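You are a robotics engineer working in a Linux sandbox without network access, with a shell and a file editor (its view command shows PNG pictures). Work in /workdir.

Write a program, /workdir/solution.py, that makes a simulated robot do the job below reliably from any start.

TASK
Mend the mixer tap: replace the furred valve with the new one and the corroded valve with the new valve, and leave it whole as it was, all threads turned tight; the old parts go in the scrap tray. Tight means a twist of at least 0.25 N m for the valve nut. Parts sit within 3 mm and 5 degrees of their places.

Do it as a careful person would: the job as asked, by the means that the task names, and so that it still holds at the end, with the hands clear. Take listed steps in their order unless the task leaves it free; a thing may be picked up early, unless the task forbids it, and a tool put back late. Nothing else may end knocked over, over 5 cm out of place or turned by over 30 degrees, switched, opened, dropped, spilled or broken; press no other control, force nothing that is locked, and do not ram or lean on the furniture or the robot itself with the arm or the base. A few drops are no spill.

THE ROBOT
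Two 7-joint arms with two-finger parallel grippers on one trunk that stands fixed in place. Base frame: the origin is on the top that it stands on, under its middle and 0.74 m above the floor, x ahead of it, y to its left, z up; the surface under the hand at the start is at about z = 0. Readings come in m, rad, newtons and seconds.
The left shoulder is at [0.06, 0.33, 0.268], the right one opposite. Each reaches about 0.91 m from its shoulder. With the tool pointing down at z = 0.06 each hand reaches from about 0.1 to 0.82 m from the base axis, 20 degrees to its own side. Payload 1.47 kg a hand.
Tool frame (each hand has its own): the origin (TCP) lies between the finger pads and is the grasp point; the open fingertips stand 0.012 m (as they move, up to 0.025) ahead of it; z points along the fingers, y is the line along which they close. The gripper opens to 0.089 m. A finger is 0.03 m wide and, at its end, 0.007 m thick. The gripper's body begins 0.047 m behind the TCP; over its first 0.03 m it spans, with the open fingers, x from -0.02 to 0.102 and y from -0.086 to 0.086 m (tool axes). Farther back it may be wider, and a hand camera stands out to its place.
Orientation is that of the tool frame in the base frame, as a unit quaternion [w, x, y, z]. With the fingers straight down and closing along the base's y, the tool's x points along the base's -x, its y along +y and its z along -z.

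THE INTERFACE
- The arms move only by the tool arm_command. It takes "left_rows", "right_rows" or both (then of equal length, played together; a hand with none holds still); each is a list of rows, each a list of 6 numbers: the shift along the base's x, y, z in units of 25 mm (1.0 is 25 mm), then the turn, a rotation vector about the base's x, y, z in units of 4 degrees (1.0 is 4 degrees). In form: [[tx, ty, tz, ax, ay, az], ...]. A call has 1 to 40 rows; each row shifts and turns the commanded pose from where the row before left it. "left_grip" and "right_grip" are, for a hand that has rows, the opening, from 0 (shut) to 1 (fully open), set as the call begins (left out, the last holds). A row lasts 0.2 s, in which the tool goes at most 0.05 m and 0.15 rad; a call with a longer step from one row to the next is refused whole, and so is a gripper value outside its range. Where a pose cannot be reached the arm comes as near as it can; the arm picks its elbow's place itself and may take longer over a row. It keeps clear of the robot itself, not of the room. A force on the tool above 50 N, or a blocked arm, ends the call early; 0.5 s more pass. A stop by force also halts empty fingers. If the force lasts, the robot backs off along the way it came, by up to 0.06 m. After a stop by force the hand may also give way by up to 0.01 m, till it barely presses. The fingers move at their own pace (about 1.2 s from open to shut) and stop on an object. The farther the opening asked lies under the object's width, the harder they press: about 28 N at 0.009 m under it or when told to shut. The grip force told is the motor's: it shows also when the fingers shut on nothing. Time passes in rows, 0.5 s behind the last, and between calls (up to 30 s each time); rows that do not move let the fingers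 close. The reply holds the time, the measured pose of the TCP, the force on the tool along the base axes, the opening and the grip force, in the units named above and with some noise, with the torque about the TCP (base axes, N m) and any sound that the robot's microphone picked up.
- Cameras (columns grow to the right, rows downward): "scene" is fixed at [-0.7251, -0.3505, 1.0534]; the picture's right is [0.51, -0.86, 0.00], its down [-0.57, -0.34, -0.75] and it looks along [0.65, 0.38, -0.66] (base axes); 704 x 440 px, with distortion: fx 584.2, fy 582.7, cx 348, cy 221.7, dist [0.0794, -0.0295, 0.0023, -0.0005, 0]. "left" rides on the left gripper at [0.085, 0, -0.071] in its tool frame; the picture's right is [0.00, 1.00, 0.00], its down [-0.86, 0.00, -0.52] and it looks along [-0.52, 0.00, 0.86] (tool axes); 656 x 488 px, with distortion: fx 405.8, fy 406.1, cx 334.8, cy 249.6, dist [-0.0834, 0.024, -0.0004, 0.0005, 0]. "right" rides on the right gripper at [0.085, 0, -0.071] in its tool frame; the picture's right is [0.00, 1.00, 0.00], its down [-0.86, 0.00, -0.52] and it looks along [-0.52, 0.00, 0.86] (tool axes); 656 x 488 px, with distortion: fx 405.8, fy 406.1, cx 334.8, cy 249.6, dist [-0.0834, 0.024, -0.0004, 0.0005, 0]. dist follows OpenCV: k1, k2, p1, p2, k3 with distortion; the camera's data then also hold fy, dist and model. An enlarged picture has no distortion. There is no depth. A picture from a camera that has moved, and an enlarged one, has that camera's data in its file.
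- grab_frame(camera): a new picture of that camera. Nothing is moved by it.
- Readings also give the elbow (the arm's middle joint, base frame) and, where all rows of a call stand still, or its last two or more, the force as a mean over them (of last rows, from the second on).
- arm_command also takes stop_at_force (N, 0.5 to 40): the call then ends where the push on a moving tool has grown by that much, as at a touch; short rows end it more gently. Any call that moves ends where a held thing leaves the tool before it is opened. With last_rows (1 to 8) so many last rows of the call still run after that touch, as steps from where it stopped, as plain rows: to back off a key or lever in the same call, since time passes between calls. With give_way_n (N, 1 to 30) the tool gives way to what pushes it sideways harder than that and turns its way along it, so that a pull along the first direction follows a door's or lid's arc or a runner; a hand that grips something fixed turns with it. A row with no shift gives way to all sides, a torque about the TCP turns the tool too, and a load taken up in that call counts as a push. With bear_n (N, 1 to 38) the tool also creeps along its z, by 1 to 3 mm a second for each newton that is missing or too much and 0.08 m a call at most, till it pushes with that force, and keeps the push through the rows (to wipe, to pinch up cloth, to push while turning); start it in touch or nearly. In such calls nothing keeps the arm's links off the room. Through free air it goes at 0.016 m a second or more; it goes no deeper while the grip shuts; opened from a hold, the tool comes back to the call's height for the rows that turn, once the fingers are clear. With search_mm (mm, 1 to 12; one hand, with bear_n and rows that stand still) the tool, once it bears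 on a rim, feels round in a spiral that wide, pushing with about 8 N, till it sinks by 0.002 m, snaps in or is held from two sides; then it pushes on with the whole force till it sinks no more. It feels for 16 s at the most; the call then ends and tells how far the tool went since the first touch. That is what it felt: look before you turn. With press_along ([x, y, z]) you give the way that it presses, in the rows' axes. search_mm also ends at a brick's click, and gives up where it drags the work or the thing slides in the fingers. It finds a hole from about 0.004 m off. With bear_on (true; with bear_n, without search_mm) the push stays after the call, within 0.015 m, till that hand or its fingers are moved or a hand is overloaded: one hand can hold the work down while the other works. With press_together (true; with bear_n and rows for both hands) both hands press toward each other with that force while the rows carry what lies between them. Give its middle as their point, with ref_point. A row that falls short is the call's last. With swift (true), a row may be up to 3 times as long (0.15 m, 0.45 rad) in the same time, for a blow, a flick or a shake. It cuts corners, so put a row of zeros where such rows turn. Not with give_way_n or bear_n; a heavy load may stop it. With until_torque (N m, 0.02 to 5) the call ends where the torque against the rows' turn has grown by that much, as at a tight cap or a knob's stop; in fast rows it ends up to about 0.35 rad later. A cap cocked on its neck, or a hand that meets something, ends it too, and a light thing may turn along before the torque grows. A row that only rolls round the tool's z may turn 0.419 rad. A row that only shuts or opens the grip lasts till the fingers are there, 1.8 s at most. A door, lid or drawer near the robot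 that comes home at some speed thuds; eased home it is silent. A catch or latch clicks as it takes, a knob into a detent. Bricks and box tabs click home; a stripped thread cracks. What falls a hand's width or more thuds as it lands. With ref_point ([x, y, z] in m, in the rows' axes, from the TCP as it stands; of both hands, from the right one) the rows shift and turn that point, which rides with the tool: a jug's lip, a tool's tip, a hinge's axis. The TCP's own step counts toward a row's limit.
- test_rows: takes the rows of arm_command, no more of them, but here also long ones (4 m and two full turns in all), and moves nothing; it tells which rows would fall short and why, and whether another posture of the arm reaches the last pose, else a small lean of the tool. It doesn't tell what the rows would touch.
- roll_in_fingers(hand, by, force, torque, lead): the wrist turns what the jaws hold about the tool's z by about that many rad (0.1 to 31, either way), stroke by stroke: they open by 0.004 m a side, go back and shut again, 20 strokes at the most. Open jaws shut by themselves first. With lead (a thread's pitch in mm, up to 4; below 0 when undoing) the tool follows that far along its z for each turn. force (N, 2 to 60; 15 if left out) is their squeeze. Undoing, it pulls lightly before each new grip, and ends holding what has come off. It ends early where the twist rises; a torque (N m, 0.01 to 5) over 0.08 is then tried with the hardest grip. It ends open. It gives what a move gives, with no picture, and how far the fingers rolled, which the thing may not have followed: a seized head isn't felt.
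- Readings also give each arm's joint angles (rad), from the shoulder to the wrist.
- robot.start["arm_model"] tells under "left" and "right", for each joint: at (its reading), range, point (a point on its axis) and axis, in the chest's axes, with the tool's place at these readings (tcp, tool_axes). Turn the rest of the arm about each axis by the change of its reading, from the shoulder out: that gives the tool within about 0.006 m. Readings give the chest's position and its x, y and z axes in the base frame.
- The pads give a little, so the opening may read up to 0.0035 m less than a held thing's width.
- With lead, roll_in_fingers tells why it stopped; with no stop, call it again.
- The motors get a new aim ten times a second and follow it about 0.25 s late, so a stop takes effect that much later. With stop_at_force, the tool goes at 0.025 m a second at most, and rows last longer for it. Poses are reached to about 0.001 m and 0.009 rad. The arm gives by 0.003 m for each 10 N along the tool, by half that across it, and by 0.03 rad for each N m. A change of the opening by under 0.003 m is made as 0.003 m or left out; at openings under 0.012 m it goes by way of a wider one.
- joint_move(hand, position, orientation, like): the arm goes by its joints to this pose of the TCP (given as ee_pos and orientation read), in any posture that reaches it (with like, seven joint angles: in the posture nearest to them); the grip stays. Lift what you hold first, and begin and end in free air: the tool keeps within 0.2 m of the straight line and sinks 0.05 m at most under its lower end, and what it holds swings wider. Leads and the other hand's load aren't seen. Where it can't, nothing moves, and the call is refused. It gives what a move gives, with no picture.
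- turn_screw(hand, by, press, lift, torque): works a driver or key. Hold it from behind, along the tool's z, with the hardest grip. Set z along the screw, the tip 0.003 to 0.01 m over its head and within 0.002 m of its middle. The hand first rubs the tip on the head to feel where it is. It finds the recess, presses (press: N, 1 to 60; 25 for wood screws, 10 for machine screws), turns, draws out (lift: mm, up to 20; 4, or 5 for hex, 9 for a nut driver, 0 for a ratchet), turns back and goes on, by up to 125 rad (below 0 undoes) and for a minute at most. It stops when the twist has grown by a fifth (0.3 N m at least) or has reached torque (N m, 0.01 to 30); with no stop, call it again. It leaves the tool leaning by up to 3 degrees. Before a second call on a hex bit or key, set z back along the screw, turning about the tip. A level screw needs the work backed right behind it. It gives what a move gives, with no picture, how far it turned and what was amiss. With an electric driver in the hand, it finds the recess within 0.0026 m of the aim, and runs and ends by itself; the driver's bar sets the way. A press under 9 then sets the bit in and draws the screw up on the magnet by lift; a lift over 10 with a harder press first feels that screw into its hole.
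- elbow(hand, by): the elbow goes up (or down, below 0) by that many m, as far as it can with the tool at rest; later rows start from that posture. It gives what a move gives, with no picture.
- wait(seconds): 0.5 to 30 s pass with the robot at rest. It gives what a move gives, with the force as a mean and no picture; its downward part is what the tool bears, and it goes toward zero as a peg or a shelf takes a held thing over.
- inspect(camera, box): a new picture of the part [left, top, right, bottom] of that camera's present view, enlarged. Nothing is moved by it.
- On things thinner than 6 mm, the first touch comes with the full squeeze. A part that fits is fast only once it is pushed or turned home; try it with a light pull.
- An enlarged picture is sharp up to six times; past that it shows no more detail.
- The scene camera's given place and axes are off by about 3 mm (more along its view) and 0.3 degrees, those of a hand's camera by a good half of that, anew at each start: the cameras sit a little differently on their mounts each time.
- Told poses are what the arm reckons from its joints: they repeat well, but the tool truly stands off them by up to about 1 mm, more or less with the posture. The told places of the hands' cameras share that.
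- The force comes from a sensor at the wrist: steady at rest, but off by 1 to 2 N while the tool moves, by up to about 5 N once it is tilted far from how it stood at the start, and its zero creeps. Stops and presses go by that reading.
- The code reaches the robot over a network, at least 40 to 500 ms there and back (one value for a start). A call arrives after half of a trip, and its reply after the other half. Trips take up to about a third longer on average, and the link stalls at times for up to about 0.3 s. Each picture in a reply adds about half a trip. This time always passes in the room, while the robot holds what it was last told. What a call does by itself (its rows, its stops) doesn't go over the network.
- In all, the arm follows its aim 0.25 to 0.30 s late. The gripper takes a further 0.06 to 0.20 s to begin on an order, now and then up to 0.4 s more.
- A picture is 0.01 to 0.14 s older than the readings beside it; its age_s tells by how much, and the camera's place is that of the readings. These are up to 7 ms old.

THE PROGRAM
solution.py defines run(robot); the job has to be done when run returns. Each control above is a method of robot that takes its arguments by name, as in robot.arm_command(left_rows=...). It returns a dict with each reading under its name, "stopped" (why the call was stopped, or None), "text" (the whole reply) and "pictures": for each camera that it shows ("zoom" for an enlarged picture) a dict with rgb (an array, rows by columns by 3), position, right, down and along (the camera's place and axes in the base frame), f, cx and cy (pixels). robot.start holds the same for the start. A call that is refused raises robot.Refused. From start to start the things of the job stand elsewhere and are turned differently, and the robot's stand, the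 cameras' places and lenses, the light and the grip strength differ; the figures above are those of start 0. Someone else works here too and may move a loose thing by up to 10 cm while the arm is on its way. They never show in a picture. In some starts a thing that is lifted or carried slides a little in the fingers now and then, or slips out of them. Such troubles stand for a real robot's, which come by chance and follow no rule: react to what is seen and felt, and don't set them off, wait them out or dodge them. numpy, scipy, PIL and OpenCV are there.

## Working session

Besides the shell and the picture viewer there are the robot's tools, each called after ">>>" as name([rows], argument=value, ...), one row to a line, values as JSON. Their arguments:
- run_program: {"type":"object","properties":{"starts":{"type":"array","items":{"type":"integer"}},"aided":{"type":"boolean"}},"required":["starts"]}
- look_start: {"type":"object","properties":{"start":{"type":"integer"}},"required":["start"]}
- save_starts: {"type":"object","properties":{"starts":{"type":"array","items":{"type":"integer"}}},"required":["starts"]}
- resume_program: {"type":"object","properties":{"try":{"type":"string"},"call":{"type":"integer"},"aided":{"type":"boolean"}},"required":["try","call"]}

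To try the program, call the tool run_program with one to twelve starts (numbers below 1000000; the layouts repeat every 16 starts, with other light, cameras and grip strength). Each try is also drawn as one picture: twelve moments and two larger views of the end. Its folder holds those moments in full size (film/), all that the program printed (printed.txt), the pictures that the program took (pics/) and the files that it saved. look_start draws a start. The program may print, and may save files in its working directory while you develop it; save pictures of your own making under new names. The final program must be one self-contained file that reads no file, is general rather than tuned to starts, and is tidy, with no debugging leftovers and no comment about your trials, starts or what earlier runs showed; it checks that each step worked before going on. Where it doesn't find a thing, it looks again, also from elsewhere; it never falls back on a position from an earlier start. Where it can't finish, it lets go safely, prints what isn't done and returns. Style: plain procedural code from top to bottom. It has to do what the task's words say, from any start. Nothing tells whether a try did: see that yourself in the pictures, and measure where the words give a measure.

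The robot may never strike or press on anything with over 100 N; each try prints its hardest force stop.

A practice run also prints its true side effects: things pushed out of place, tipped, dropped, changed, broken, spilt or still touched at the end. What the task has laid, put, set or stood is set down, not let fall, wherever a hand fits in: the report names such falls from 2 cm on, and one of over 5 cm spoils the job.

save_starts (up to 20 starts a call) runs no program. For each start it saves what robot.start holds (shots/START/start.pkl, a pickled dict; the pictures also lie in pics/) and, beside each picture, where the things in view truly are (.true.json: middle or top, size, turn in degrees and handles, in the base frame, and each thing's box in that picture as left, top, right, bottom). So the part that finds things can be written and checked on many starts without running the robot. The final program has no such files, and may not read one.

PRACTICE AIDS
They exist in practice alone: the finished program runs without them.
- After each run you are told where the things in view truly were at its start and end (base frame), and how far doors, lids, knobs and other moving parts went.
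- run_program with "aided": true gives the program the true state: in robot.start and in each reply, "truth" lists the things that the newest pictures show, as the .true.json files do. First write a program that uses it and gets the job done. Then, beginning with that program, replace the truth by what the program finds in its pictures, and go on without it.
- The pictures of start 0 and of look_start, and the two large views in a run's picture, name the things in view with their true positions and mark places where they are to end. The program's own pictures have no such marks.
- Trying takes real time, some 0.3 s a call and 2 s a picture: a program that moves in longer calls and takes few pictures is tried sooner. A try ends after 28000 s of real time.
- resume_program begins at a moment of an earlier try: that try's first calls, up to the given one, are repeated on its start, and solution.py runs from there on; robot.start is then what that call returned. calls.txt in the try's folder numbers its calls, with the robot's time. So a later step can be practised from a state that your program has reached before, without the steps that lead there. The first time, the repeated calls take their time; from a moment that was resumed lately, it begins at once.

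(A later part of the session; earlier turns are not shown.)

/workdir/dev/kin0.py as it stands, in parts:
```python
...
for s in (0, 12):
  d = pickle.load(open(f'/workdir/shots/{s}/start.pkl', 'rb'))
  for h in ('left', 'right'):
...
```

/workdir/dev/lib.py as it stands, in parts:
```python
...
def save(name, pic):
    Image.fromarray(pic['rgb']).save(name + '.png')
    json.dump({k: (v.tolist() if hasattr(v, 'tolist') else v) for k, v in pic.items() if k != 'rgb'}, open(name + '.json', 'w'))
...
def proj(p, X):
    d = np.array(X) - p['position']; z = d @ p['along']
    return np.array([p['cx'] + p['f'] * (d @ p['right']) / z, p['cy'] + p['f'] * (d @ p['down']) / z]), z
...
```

```bash
cd /workdir; cat > dev/geo.py <<'EOF'
import numpy as np, cv2, json, pickle
from PIL import Image
def load(path):
    p = json.load(open(path + '.json'))
    for k in ('position', 'right', 'down', 'along'): p[k] = np.array(p[k])
    p['rgb'] = np.array(Image.open(path + '.png').convert('RGB'))
    return p
def start(s): return pickle.load(open(f'/workdir/shots/{s}/start.pkl', 'rb'))
def things(s): return json.load(open(f'/workdir/shots/{s}/pics/000_scene.true.json'))['things']
def project(p, X):
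    d = np.asarray(X, float) - p['position']; z = d @ p['along']
    x, y = d @ p['right'] / z, d @ p['down'] / z
    if 'dist' in p:
        k1, k2, p1, p2, k3 = p['dist']; r = x * x + y * y; g = 1 + r * (k1 + r * (k2 + r * k3))
        x, y = x * g + 2 * p1 * x * y + p2 * (r + 2 * x * x), y * g + p1 * (r + 2 * y * y) + 2 * p2 * x * y
    return np.stack([p['cx'] + p['f'] * x, p['cy'] + p.get('fy', p['f']) * y], -1), z
def warp(p, o, a, b, ra, rb, res, grid):
    A = np.arange(ra[0], ra[1], res); B = np.arange(rb[1], rb[0], -res)
    X = np.array(o) + A[None, :, None] * np.array(a) + B[:, None, None] * np.array(b)
    uv, z = project(p, X); uv[z < 0.02] = -10
    im = cv2.remap(p['rgb'], uv[..., 0].astype('f4'), uv[..., 1].astype('f4'), cv2.INTER_CUBIC)
    ov = im.copy()
    for g in np.arange(np.ceil(ra[0] / grid), ra[1] / grid) * grid:
        x = int(round((g - ra[0]) / res)); cv2.line(ov, (x, 0), (x, len(B)), (0, 255, 0), 1); cv2.putText(im, '%d' % round(g * 1000), (x + 2, 12), 0, 0.35, (255, 255, 0)); cv2.putText(ov, '%d' % round(g * 1000), (x + 2, 12), 0, 0.35, (255, 255, 0))
    for g in np.arange(np.ceil(rb[0] / grid), rb[1] / grid) * grid:
        y = int(round((rb[1] - g) / res)); cv2.line(ov, (0, y), (len(A), y), (0, 255, 0), 1); cv2.putText(im, '%d' % round(g * 1000), (2, y - 2), 0, 0.35, (255, 255, 0)); cv2.putText(ov, '%d' % round(g * 1000), (2, y - 2), 0, 0.35, (255, 255, 0))
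    return cv2.addWeighted(im, 0.65, ov, 0.35, 0)
def tapframe(s):
    t = {x['name']: x for x in things(s)}
    h, c = np.array(t['hot tap head']['centre']), np.array(t['cold tap head']['centre'])
    u = (c - h) / 0.18; o = (h + c) / 2; o[2] = 0
    return o, u, np.cross([0, 0, 1], u)
def sheet(ims, cols, path):
    w = max(i.shape[1] for i in ims); h = max(i.shape[0] for i in ims)
    W = np.zeros((h * ((len(ims) + cols - 1) // cols), w * cols, 3), 'u1')
    for k, i in enumerate(ims): W[(k // cols) * h:(k // cols) * h + i.shape[0], (k % cols) * w:(k % cols) * w + i.shape[1]] = i
    Image.fromarray(W).save(path)
EOF
cd dev; python3 - <<'EOF'
from geo import *
ims=[]
for s in (1,8):
    o,u,w=tapframe(s); ims.append(warp(start(s)['pictures']['scene'],o,w,[0,0,1],(-0.06,0.24),(0.0,0.28),0.0006,0.02))
for s in (7,):
    ims.append(warp(start(s)['pictures']['scene'],[0,0,0],[1,0,0],[0,0,1],(-0.5,0.5),(0.0,0.95),0.002,0.1))
for s in (10,13,5):
    ims.append(warp(start(s)['pictures']['scene'],[0,0,0],[1,0,0],[0,0,1],(-0.5,0.5),(0.0,0.95),0.002,0.1))
sheet(ims,3,'m.png')
ims=[]
for s in (0,3,4,5,6,7,10,14,2):
    o,u,w=tapframe(s); ims.append(warp(start(s)['pictures']['scene'],o,u,w,(-1.0,0.8),(-0.55,0.65),0.0036,0.2))
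sheet(ims,3,'m2.png')
EOF
```

```text
(no output)
```

View /workdir/dev/m.png

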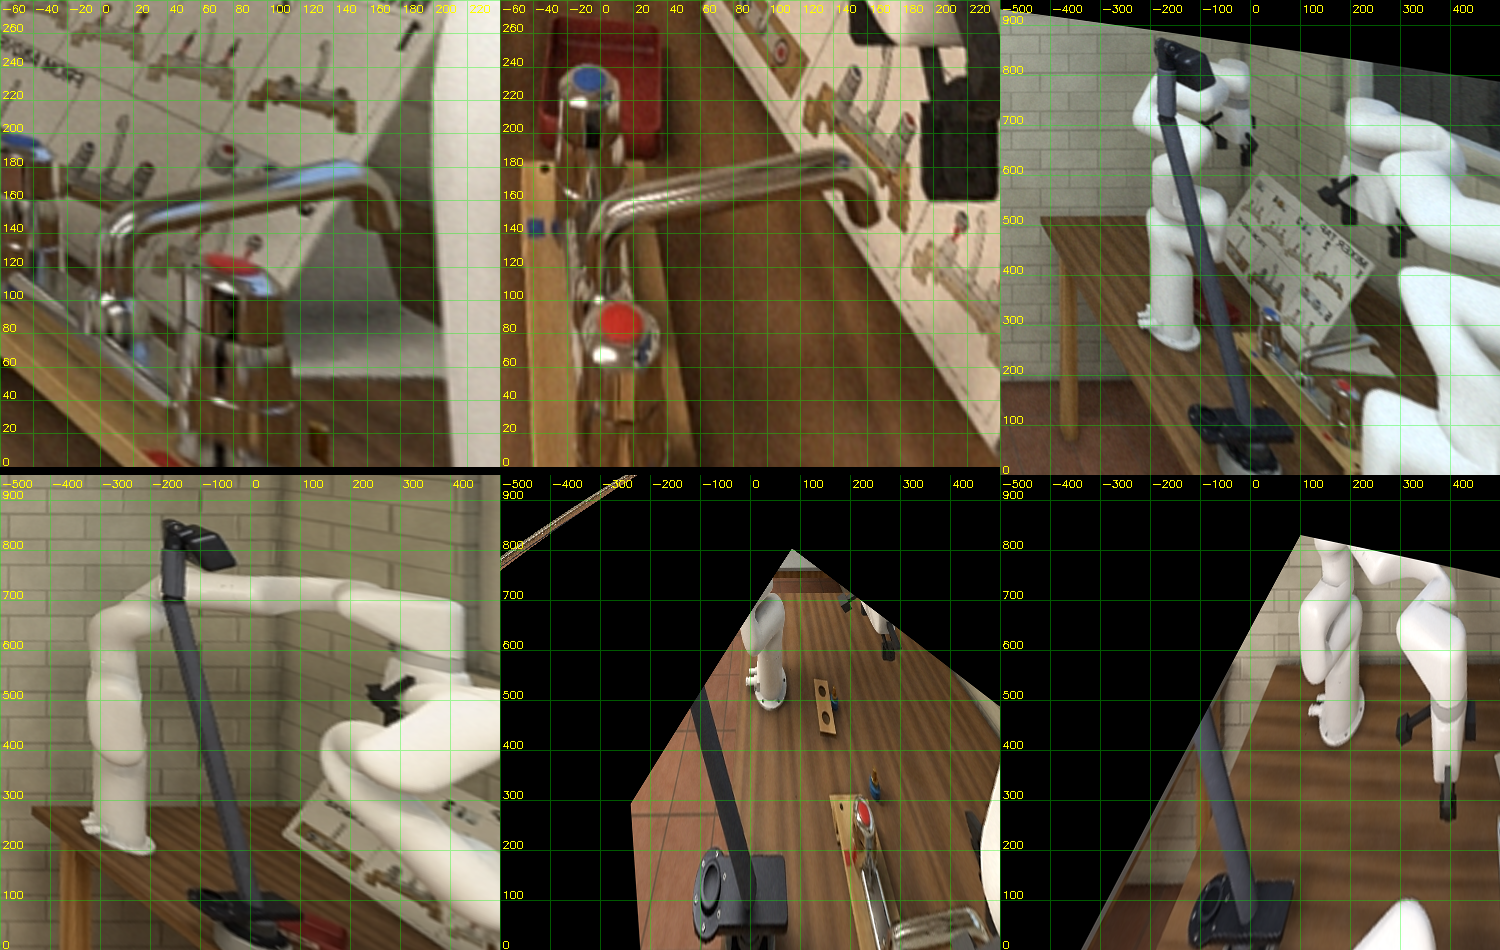

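View /workdir/dev/m2.png

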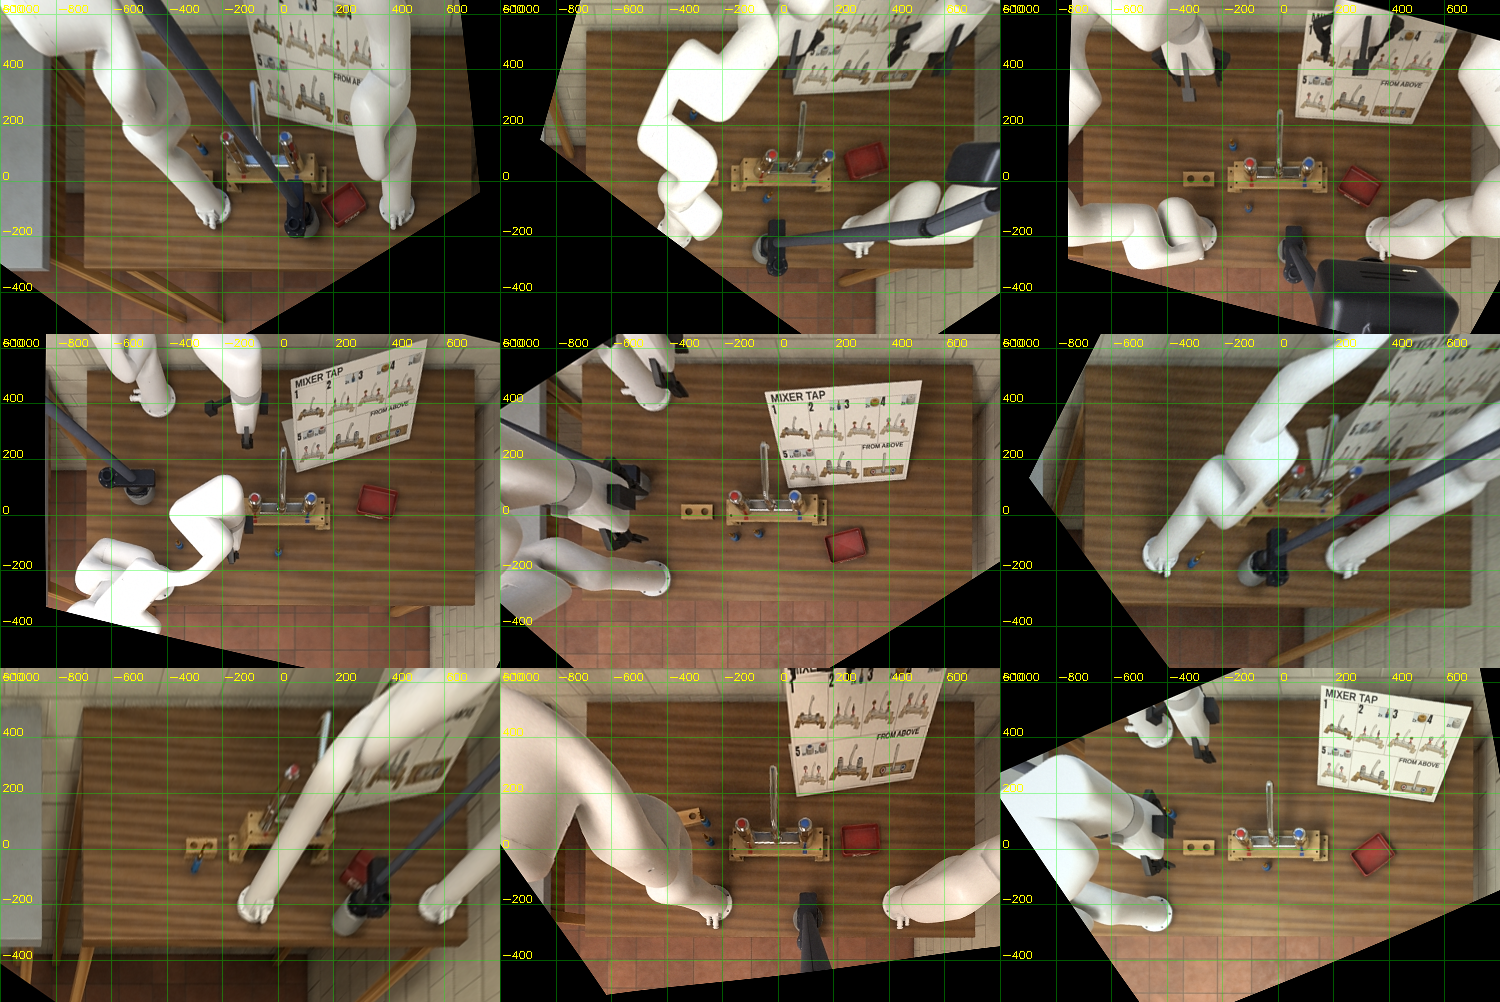

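```bash
cd /workdir/dev; python3 - <<'EOF'
from geo import *
R='../runs/'
o,u,w=tapframe(12)
a=load(R+'012_start12/spout2'); b=load(R+'002_start12/hot'); c=load(R+'002_start12/tap')
ims=[]
for z in (0.055,):
    for p in (a,b,c):
        ims.append(warp(p,o+[0,0,z],u,w,(-0.2,0.03),(-0.08,0.08),0.00046,0.02))
for z in (0.008,):
    for p in (a,b,c):
        ims.append(warp(p,o+[0,0,z],u,w,(-0.36,-0.13),(-0.08,0.08),0.00046,0.02))
o,u,w=tapframe(12)
ims.append(warp(load(R+'012_start12/spout0'),o+w*0.045,u,[0,0,1],(-0.2,0.03),(-0.02,0.14),0.00046,0.02))
ims.append(warp(start(1)['pictures']['scene'],tapframe(1)[0]-tapframe(1)[2]*0.045,tapframe(1)[1],[0,0,1],(-0.2,0.03),(-0.02,0.14),0.00046,0.02))
sheet(ims,3,'m.png')
EOF
```

```text
(no output)
```

View /workdir/dev/m.png

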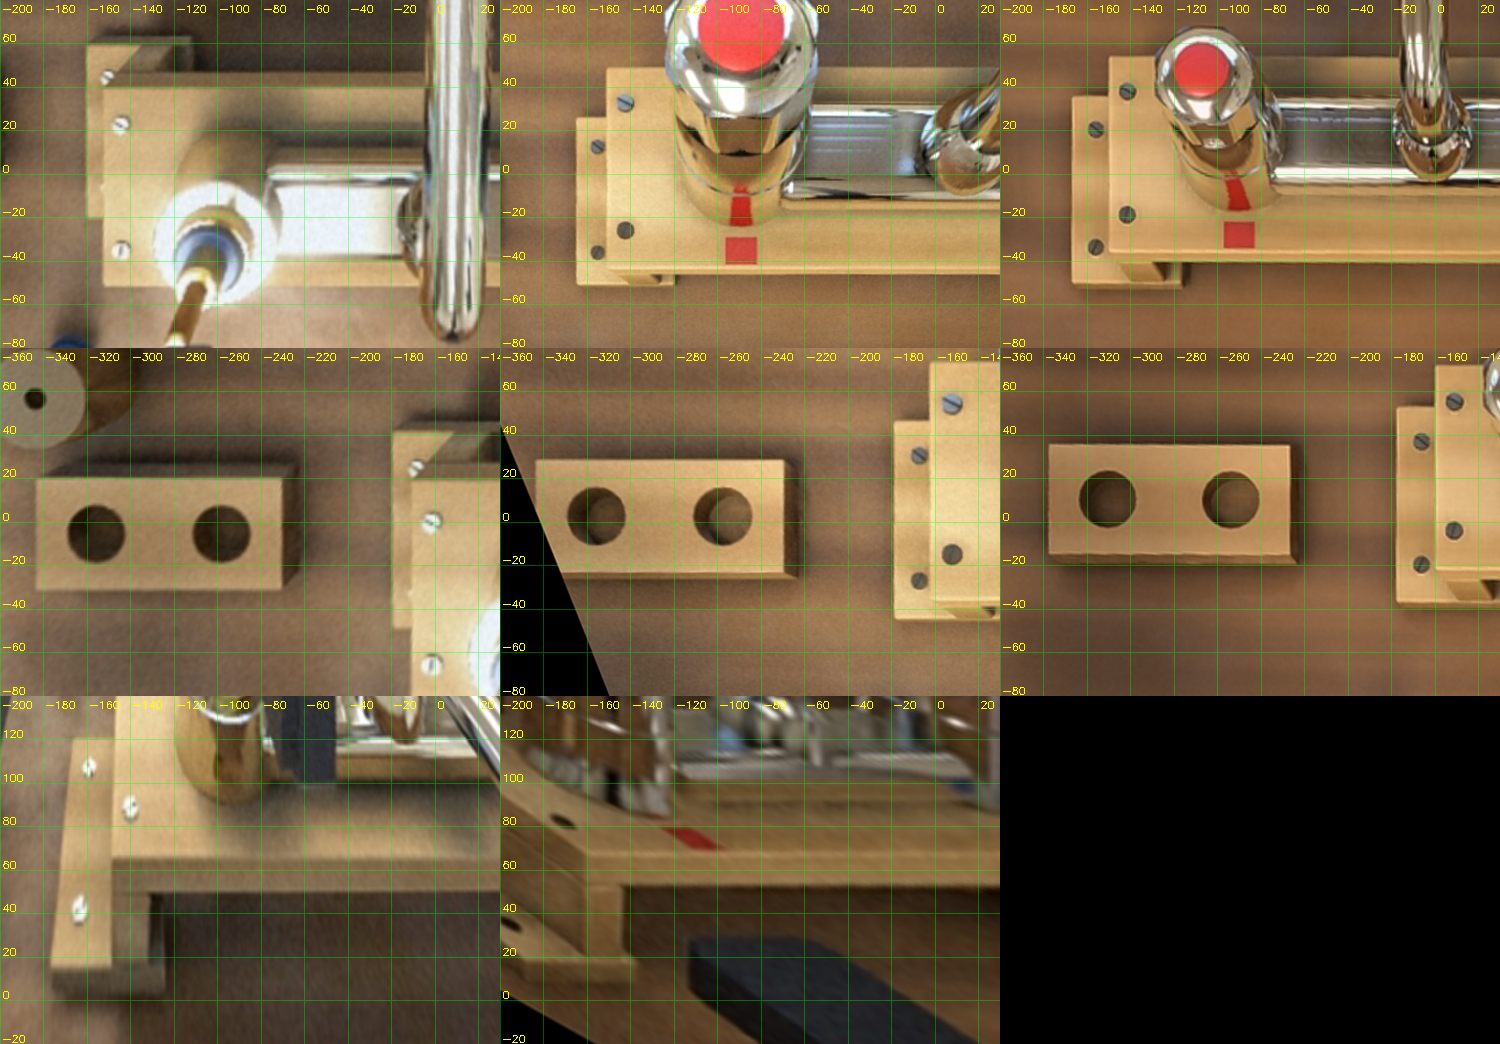

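```bash
cd /workdir; ls; ls dev runs shots; cat dev/lib.py; cat dev/geo.py
```

```text
dev
pics
runs
shots
solution.py
start0
dev:
e1.py
e10.py
e11.py
e12.py
e13.py
e14.py
e2.py
e3.py
e4.py
e5.py
e6.py
e7.py
e8.py
e9.py
geo.py
kin0.py
lib.py
m.png
m2.png
mont.py
scenes0.png
scenes1.png

runs:
002_start12
003_start12
004_start12
005_start12
006_start12
007_start12
008_start12
009_start12
010_start12
011_start12
012_start12
013_start12
014_start12
015_start12
016_start12

shots:
0
1
10
11
12
13
14
15
2
3
4
5
6
7
8
9
import numpy as np, cv2, json
from scipy.spatial.transform import Rotation as Rot
from PIL import Image
S = {}
def note(r):
    S['r'] = r
    return r
def pose(h):
    r = S['r']; q = r[h + '_orientation']
    return np.array(r[h + '_ee_pos']), Rot.from_quat([q[1], q[2], q[3], q[0]])
def down(yaw_deg, pitch_deg=0):
    # yaw 0: tool x along -x (camera on the robot's side); pitch>0 tilts so that camera looks more downward
    return Rot.from_euler('z', yaw_deg, degrees=True) * Rot.from_euler('y', 180 + pitch_deg, degrees=True)
def rows_to(h, p, R, step=0.04, astep=0.12):
    p0, R0 = pose(h)
    d = np.array(p) - p0; a = (R * R0.inv()).as_rotvec()
    n = max(1, int(np.ceil(max(np.linalg.norm(d) / step, np.linalg.norm(a) / astep))))
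    return [list(d / n / 0.025) + list(np.degrees(a) / n / 4)] * n
def go(h, p, R=None, grip=None, step=0.04, **kw):
    if R is None: R = pose(h)[1]
    rows = rows_to(h, p, R, step)
    while rows:
        a = {h + '_rows': rows[:40]}; rows = rows[40:]
        if grip is not None: a[h + '_grip'] = grip
        r = note(S['robot'].arm_command(**a, **kw))
        if r['stopped']: break
    show(h, 'go')
    return r
def grip(h, w):
    r = note(S['robot'].arm_command(**{h + '_rows': [[0] * 6], h + '_grip': min(1, w / 0.089)}))
    show(h, 'grip')
    return r
def show(h, tag=''):
    r = S['r']
    print(tag, h, 't', r['t'], 'p', r[h + '_ee_pos'], 'F', r[h + '_force'], 'T', r[h + '_wrist_torque'], 'op', r[h + '_opening'], 'gf', r[h + '_grasp_force'], extra(r))
def extra(r):
    return ' | '.join(l for l in r['text'].split('\n') if not l.startswith(('left_', 'right_', 't:', 'chest', 'left joints', 'right joints')))
def save(name, pic):
    Image.fromarray(pic['rgb']).save(name + '.png')
    json.dump({k: (v.tolist() if hasattr(v, 'tolist') else v) for k, v in pic.items() if k != 'rgb'}, open(name + '.json', 'w'))
def pic(cam, name):
    r = S['robot'].grab_frame(camera=cam); p = r['pictures'][cam]; save(name, p); S['truth'] = r.get('truth'); S['pic_' + cam] = p
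    return p
def proj(p, X):
    d = np.array(X) - p['position']; z = d @ p['along']
    return np.array([p['cx'] + p['f'] * (d @ p['right']) / z, p['cy'] + p['f'] * (d @ p['down']) / z]), z
def zoom(cam, name, X, half):
    p = S.get('pic_' + cam) if cam != 'scene' else S['robot'].start['pictures'].get('scene') or S.get('pic_scene')
    if cam != 'scene' or p is None: p = S['robot'].grab_frame(camera=cam)['pictures'][cam]; S['pic_' + cam] = p
    (u, v), z = proj(p, X); H, W = p['rgb'].shape[:2]
    a = half * p['f'] / z; b = a * H / W
    r = S['robot'].inspect(camera=cam, box=[int(max(0, u - a)), int(max(0, v - b)), int(min(W, u + a)), int(min(H, v + b))])
    save(name, r['pictures']['zoom']); S['truth'] = r.get('truth')
    return r['pictures']['zoom']
def truth(*names):
    for t in S.get('truth') or []:
        if not names or any(n in t['name'] for n in names): print('   TRUTH', {k: v for k, v in t.items() if k != 'box'})
PTS = np.array([[0, 0, 0], [0, 0, 0], [0, 0, .293], [.0525, 0, .293], [-.025, 0, .6355], [-.025, 0, .6355], [-.101, 0, .7325], [-.101, 0, .8823]])
def fk(h, q):
    s = -1 if h == 'left' else 1
    R = np.eye(3); p = np.array([0.06, -0.33 * s, 0.268]); P = []; A = []
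    for i in range(7):
        c, n = np.cos(q[i]), np.sin(q[i])
        if i % 2: A.append(R[:, 1].copy()); R = R @ np.array([[c, 0, n], [0, 1, 0], [-n, 0, c]])
        else: n *= s; A.append(s * R[:, 2]); R = R @ np.array([[c, -n, 0], [n, c, 0], [0, 0, 1]])
        P.append(p); p = p + R @ (PTS[i + 1] - PTS[i])
    return np.array(P), np.array(A), p, R @ np.diag([-1, -1, 1])
def ik(h, p, R):
    s = -1 if h == 'left' else 1
    R = R.as_matrix(); az = np.arctan2(p[1] + 0.33 * s, p[0] - 0.06)
    q = np.array([az * s, -0.2, 0, 2.2, 0, np.pi - 2.0, 0])
    q[6] = -s * np.arctan2(np.sin(np.arctan2(R[1, 0], R[0, 0]) - az), np.cos(np.arctan2(R[1, 0], R[0, 0]) - az))
    for it in range(60):
        P, A, t, Q = fk(h, q)
        e = np.r_[p - t, 0.3 * Rot.from_matrix(R @ Q.T).as_rotvec(), -0.3 * q[2]]
        J = np.vstack([np.cross(A, t - P).T, 0.3 * A.T, [0, 0, 0.3, 0, 0, 0, 0]])
        q = q + np.clip(np.linalg.solve(J.T @ J + 1e-4 * np.eye(7), J.T @ e), -.3, .3)
        if np.abs(e).max() < 1e-5: break
    return q, np.abs(e).max()
def jmove(h, p, R):
    q, e = ik(h, np.array(p), R); x = R.as_quat()
    r = note(S['robot'].joint_move(hand=h, position=list(map(float, p)), orientation=[x[3], x[0], x[1], x[2]], like=q.tolist()))
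    show(h, 'jmove'); print('   wanted', q.round(2), e); J(h)
    S['cmd' + h] = (np.array(p, float), R)
    return r
def J(h): print('   joints', S['r'][h + '_joint angles'], S['r'][h + '_elbow'])
def goc(h, p, R=None, grip=None, step=0.04, quiet=False, **kw):
    p0, R0 = S.get('cmd' + h) or pose(h)
    if R is None: R = R0
    d = np.array(p) - p0; a = (R * R0.inv()).as_rotvec()
    n = max(1, int(np.ceil(max(np.linalg.norm(d) / step, np.linalg.norm(a) / 0.12))))
    a = {h + '_rows': [list(d / n / 0.025) + list(np.degrees(a) / n / 4)] * n}
    if grip is not None: a[h + '_grip'] = grip
    r = note(S['robot'].arm_command(**a, **kw))
    S['cmd' + h] = (np.array(p, float), R)
    if r['stopped']: S['cmd' + h] = (pose(h)[0], R)
    if not quiet:
        show(h, 'goc'); print('      err mm', ((pose(h)[0] - p) * 1000).round(1), 'deg', np.degrees((pose(h)[1] * R.inv()).as_rotvec()).round(2))
    return r
import numpy as np, cv2, json, pickle
from PIL import Image
def load(path):
    p = json.load(open(path + '.json'))
    for k in ('position', 'right', 'down', 'along'): p[k] = np.array(p[k])
    p['rgb'] = np.array(Image.open(path + '.png').convert('RGB'))
    return p
def start(s): return pickle.load(open(f'/workdir/shots/{s}/start.pkl', 'rb'))
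def things(s): return json.load(open(f'/workdir/shots/{s}/pics/000_scene.true.json'))['things']
def project(p, X):
    d = np.asarray(X, float) - p['position']; z = d @ p['along']
    x, y = d @ p['right'] / z, d @ p['down'] / z
    if 'dist' in p:
        k1, k2, p1, p2, k3 = p['dist']; r = x * x + y * y; g = 1 + r * (k1 + r * (k2 + r * k3))
        x, y = x * g + 2 * p1 * x * y + p2 * (r + 2 * x * x), y * g + p1 * (r + 2 * y * y) + 2 * p2 * x * y
    return np.stack([p['cx'] + p['f'] * x, p['cy'] + p.get('fy', p['f']) * y], -1), z
def warp(p, o, a, b, ra, rb, res, grid):
    A = np.arange(ra[0], ra[1], res); B = np.arange(rb[1], rb[0], -res)
    X = np.array(o) + A[None, :, None] * np.array(a) + B[:, None, None] * np.array(b)
    uv, z = project(p, X); uv[z < 0.02] = -10
    im = cv2.remap(p['rgb'], uv[..., 0].astype('f4'), uv[..., 1].astype('f4'), cv2.INTER_CUBIC)
    ov = im.copy()
    for g in np.arange(np.ceil(ra[0] / grid), ra[1] / grid) * grid:
        x = int(round((g - ra[0]) / res)); cv2.line(ov, (x, 0), (x, len(B)), (0, 255, 0), 1); cv2.putText(im, '%d' % round(g * 1000), (x + 2, 12), 0, 0.35, (255, 255, 0)); cv2.putText(ov, '%d' % round(g * 1000), (x + 2, 12), 0, 0.35, (255, 255, 0))
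    for g in np.arange(np.ceil(rb[0] / grid), rb[1] / grid) * grid:
        y = int(round((rb[1] - g) / res)); cv2.line(ov, (0, y), (len(A), y), (0, 255, 0), 1); cv2.putText(im, '%d' % round(g * 1000), (2, y - 2), 0, 0.35, (255, 255, 0)); cv2.putText(ov, '%d' % round(g * 1000), (2, y - 2), 0, 0.35, (255, 255, 0))
    return cv2.addWeighted(im, 0.65, ov, 0.35, 0)
def tapframe(s):
    t = {x['name']: x for x in things(s)}
    h, c = np.array(t['hot tap head']['centre']), np.array(t['cold tap head']['centre'])
    u = (c - h) / 0.18; o = (h + c) / 2; o[2] = 0
    return o, u, np.cross([0, 0, 1], u)
def sheet(ims, cols, path):
    w = max(i.shape[1] for i in ims); h = max(i.shape[0] for i in ims)
    W = np.zeros((h * ((len(ims) + cols - 1) // cols), w * cols, 3), 'u1')
    for k, i in enumerate(ims): W[(k // cols) * h:(k // cols) * h + i.shape[0], (k % cols) * w:(k % cols) * w + i.shape[1]] = i
    Image.fromarray(W).save(path)
```

```bash
cd /workdir; ls runs/*/ | head -150; cat dev/e14.py; cat dev/mont.py
```

```text
runs/002_start12/:
calls.txt
film
film.png
hot.json
hot.png
hot2.json
hot2.png
leaf.json
leaf.png
leaf2.json
leaf2.png
leaf3.json
leaf3.png
pics
printed.txt
solution.py
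tap.json
tap.png

runs/003_start12/:
calls.txt
film
film.png
head.json
head.png
head2.json
head2.png
head3.json
head3.png
head4.json
head4.png
leaf0.json
leaf0.png
leafA.json
leafA.png
leafB.json
leafB.png
leafC.json
leafC.png
pics
printed.txt
solution.py

runs/004_start12/:
calls.txt
film
film.png
headdown.json
headdown.png
nut.json
nut.png
nut2.json
nut2.png
pics
printed.txt
shroud.json
shroud.png
solution.py

runs/005_start12/:
calls.txt
film
film.png
nut.json
nut.png
pics
printed.txt
shrouddown.json
shrouddown.png
solution.py

runs/006_start12/:
calls.txt
film
film.png
nut0.json
nut0.png
nut1.json
nut1.png
nut2.json
nut2.png
nut3.json
nut3.png
nut4.json
nut4.png
nut5.json
nut5.png
nut6.json
nut6.png
pics
printed.txt
solution.py

runs/007_start12/:
calls.txt
film
film.png
nut1.json
nut1.png
pics
printed.txt
solution.py
valve.json
valve.png
valve2.json
valve2.png

runs/008_start12/:
bore.json
bore.png
bore2.json
bore2.png
calls.txt
film
film.png
nutdown.json
nutdown.png
oldgrip.json
oldgrip.png
pics
printed.txt
solution.py

runs/009_start12/:
bore.json
bore.png
bore2.json
bore2.png
bore3.json
bore3.png
calls.txt
film
film.png
oldgrip.json
oldgrip.png
pics
printed.txt
solution.py
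tray.json
tray.png

runs/010_start12/:
calls.txt
film
film.png
intray.json
intray.png
newv.json
newv.png
def run(robot):
    S['robot'] = robot; note(robot.start); note(robot.wait(seconds=0.5))
    h = 'left'
    pic(h, 'a'); truth('hot')
    S['cmd' + h] = (np.array([0.255, 0.09, 0.22]), down(180))
    goc(h, [0.255, 0.09, 0.162], quiet=True); grip(h, 0)
    p = np.array([0.255, 0.09, 0.162])
    for i in range(12):
        r = goc(h, p - [0, 0, 0.001 * (i + 1)], quiet=True); show(h)
        if r['left_force'][2] > 30: break
    pic(h, 'a'); truth('hot')
    p = pose(h)[0]
    for i in range(5):
        r = goc(h, p + [0, 0, 0.001 * i], quiet=True); show(h)
    pic(h, 'a'); truth('hot')
import sys
from PIL import Image
out, cols, sc = sys.argv[1], int(sys.argv[2]), float(sys.argv[3])
ims = [Image.open(f).convert('RGB') for f in sys.argv[4:]]
w = int(max(i.width for i in ims) * sc); h = int(max(i.height for i in ims) * sc)
W = Image.new('RGB', (w * cols, h * ((len(ims) + cols - 1) // cols)))
for k, i in enumerate(ims):
    W.paste(i.resize((int(i.width * sc), int(i.height * sc)), Image.LANCZOS), ((k % cols) * w, (k // cols) * h))
W.save(out)
```

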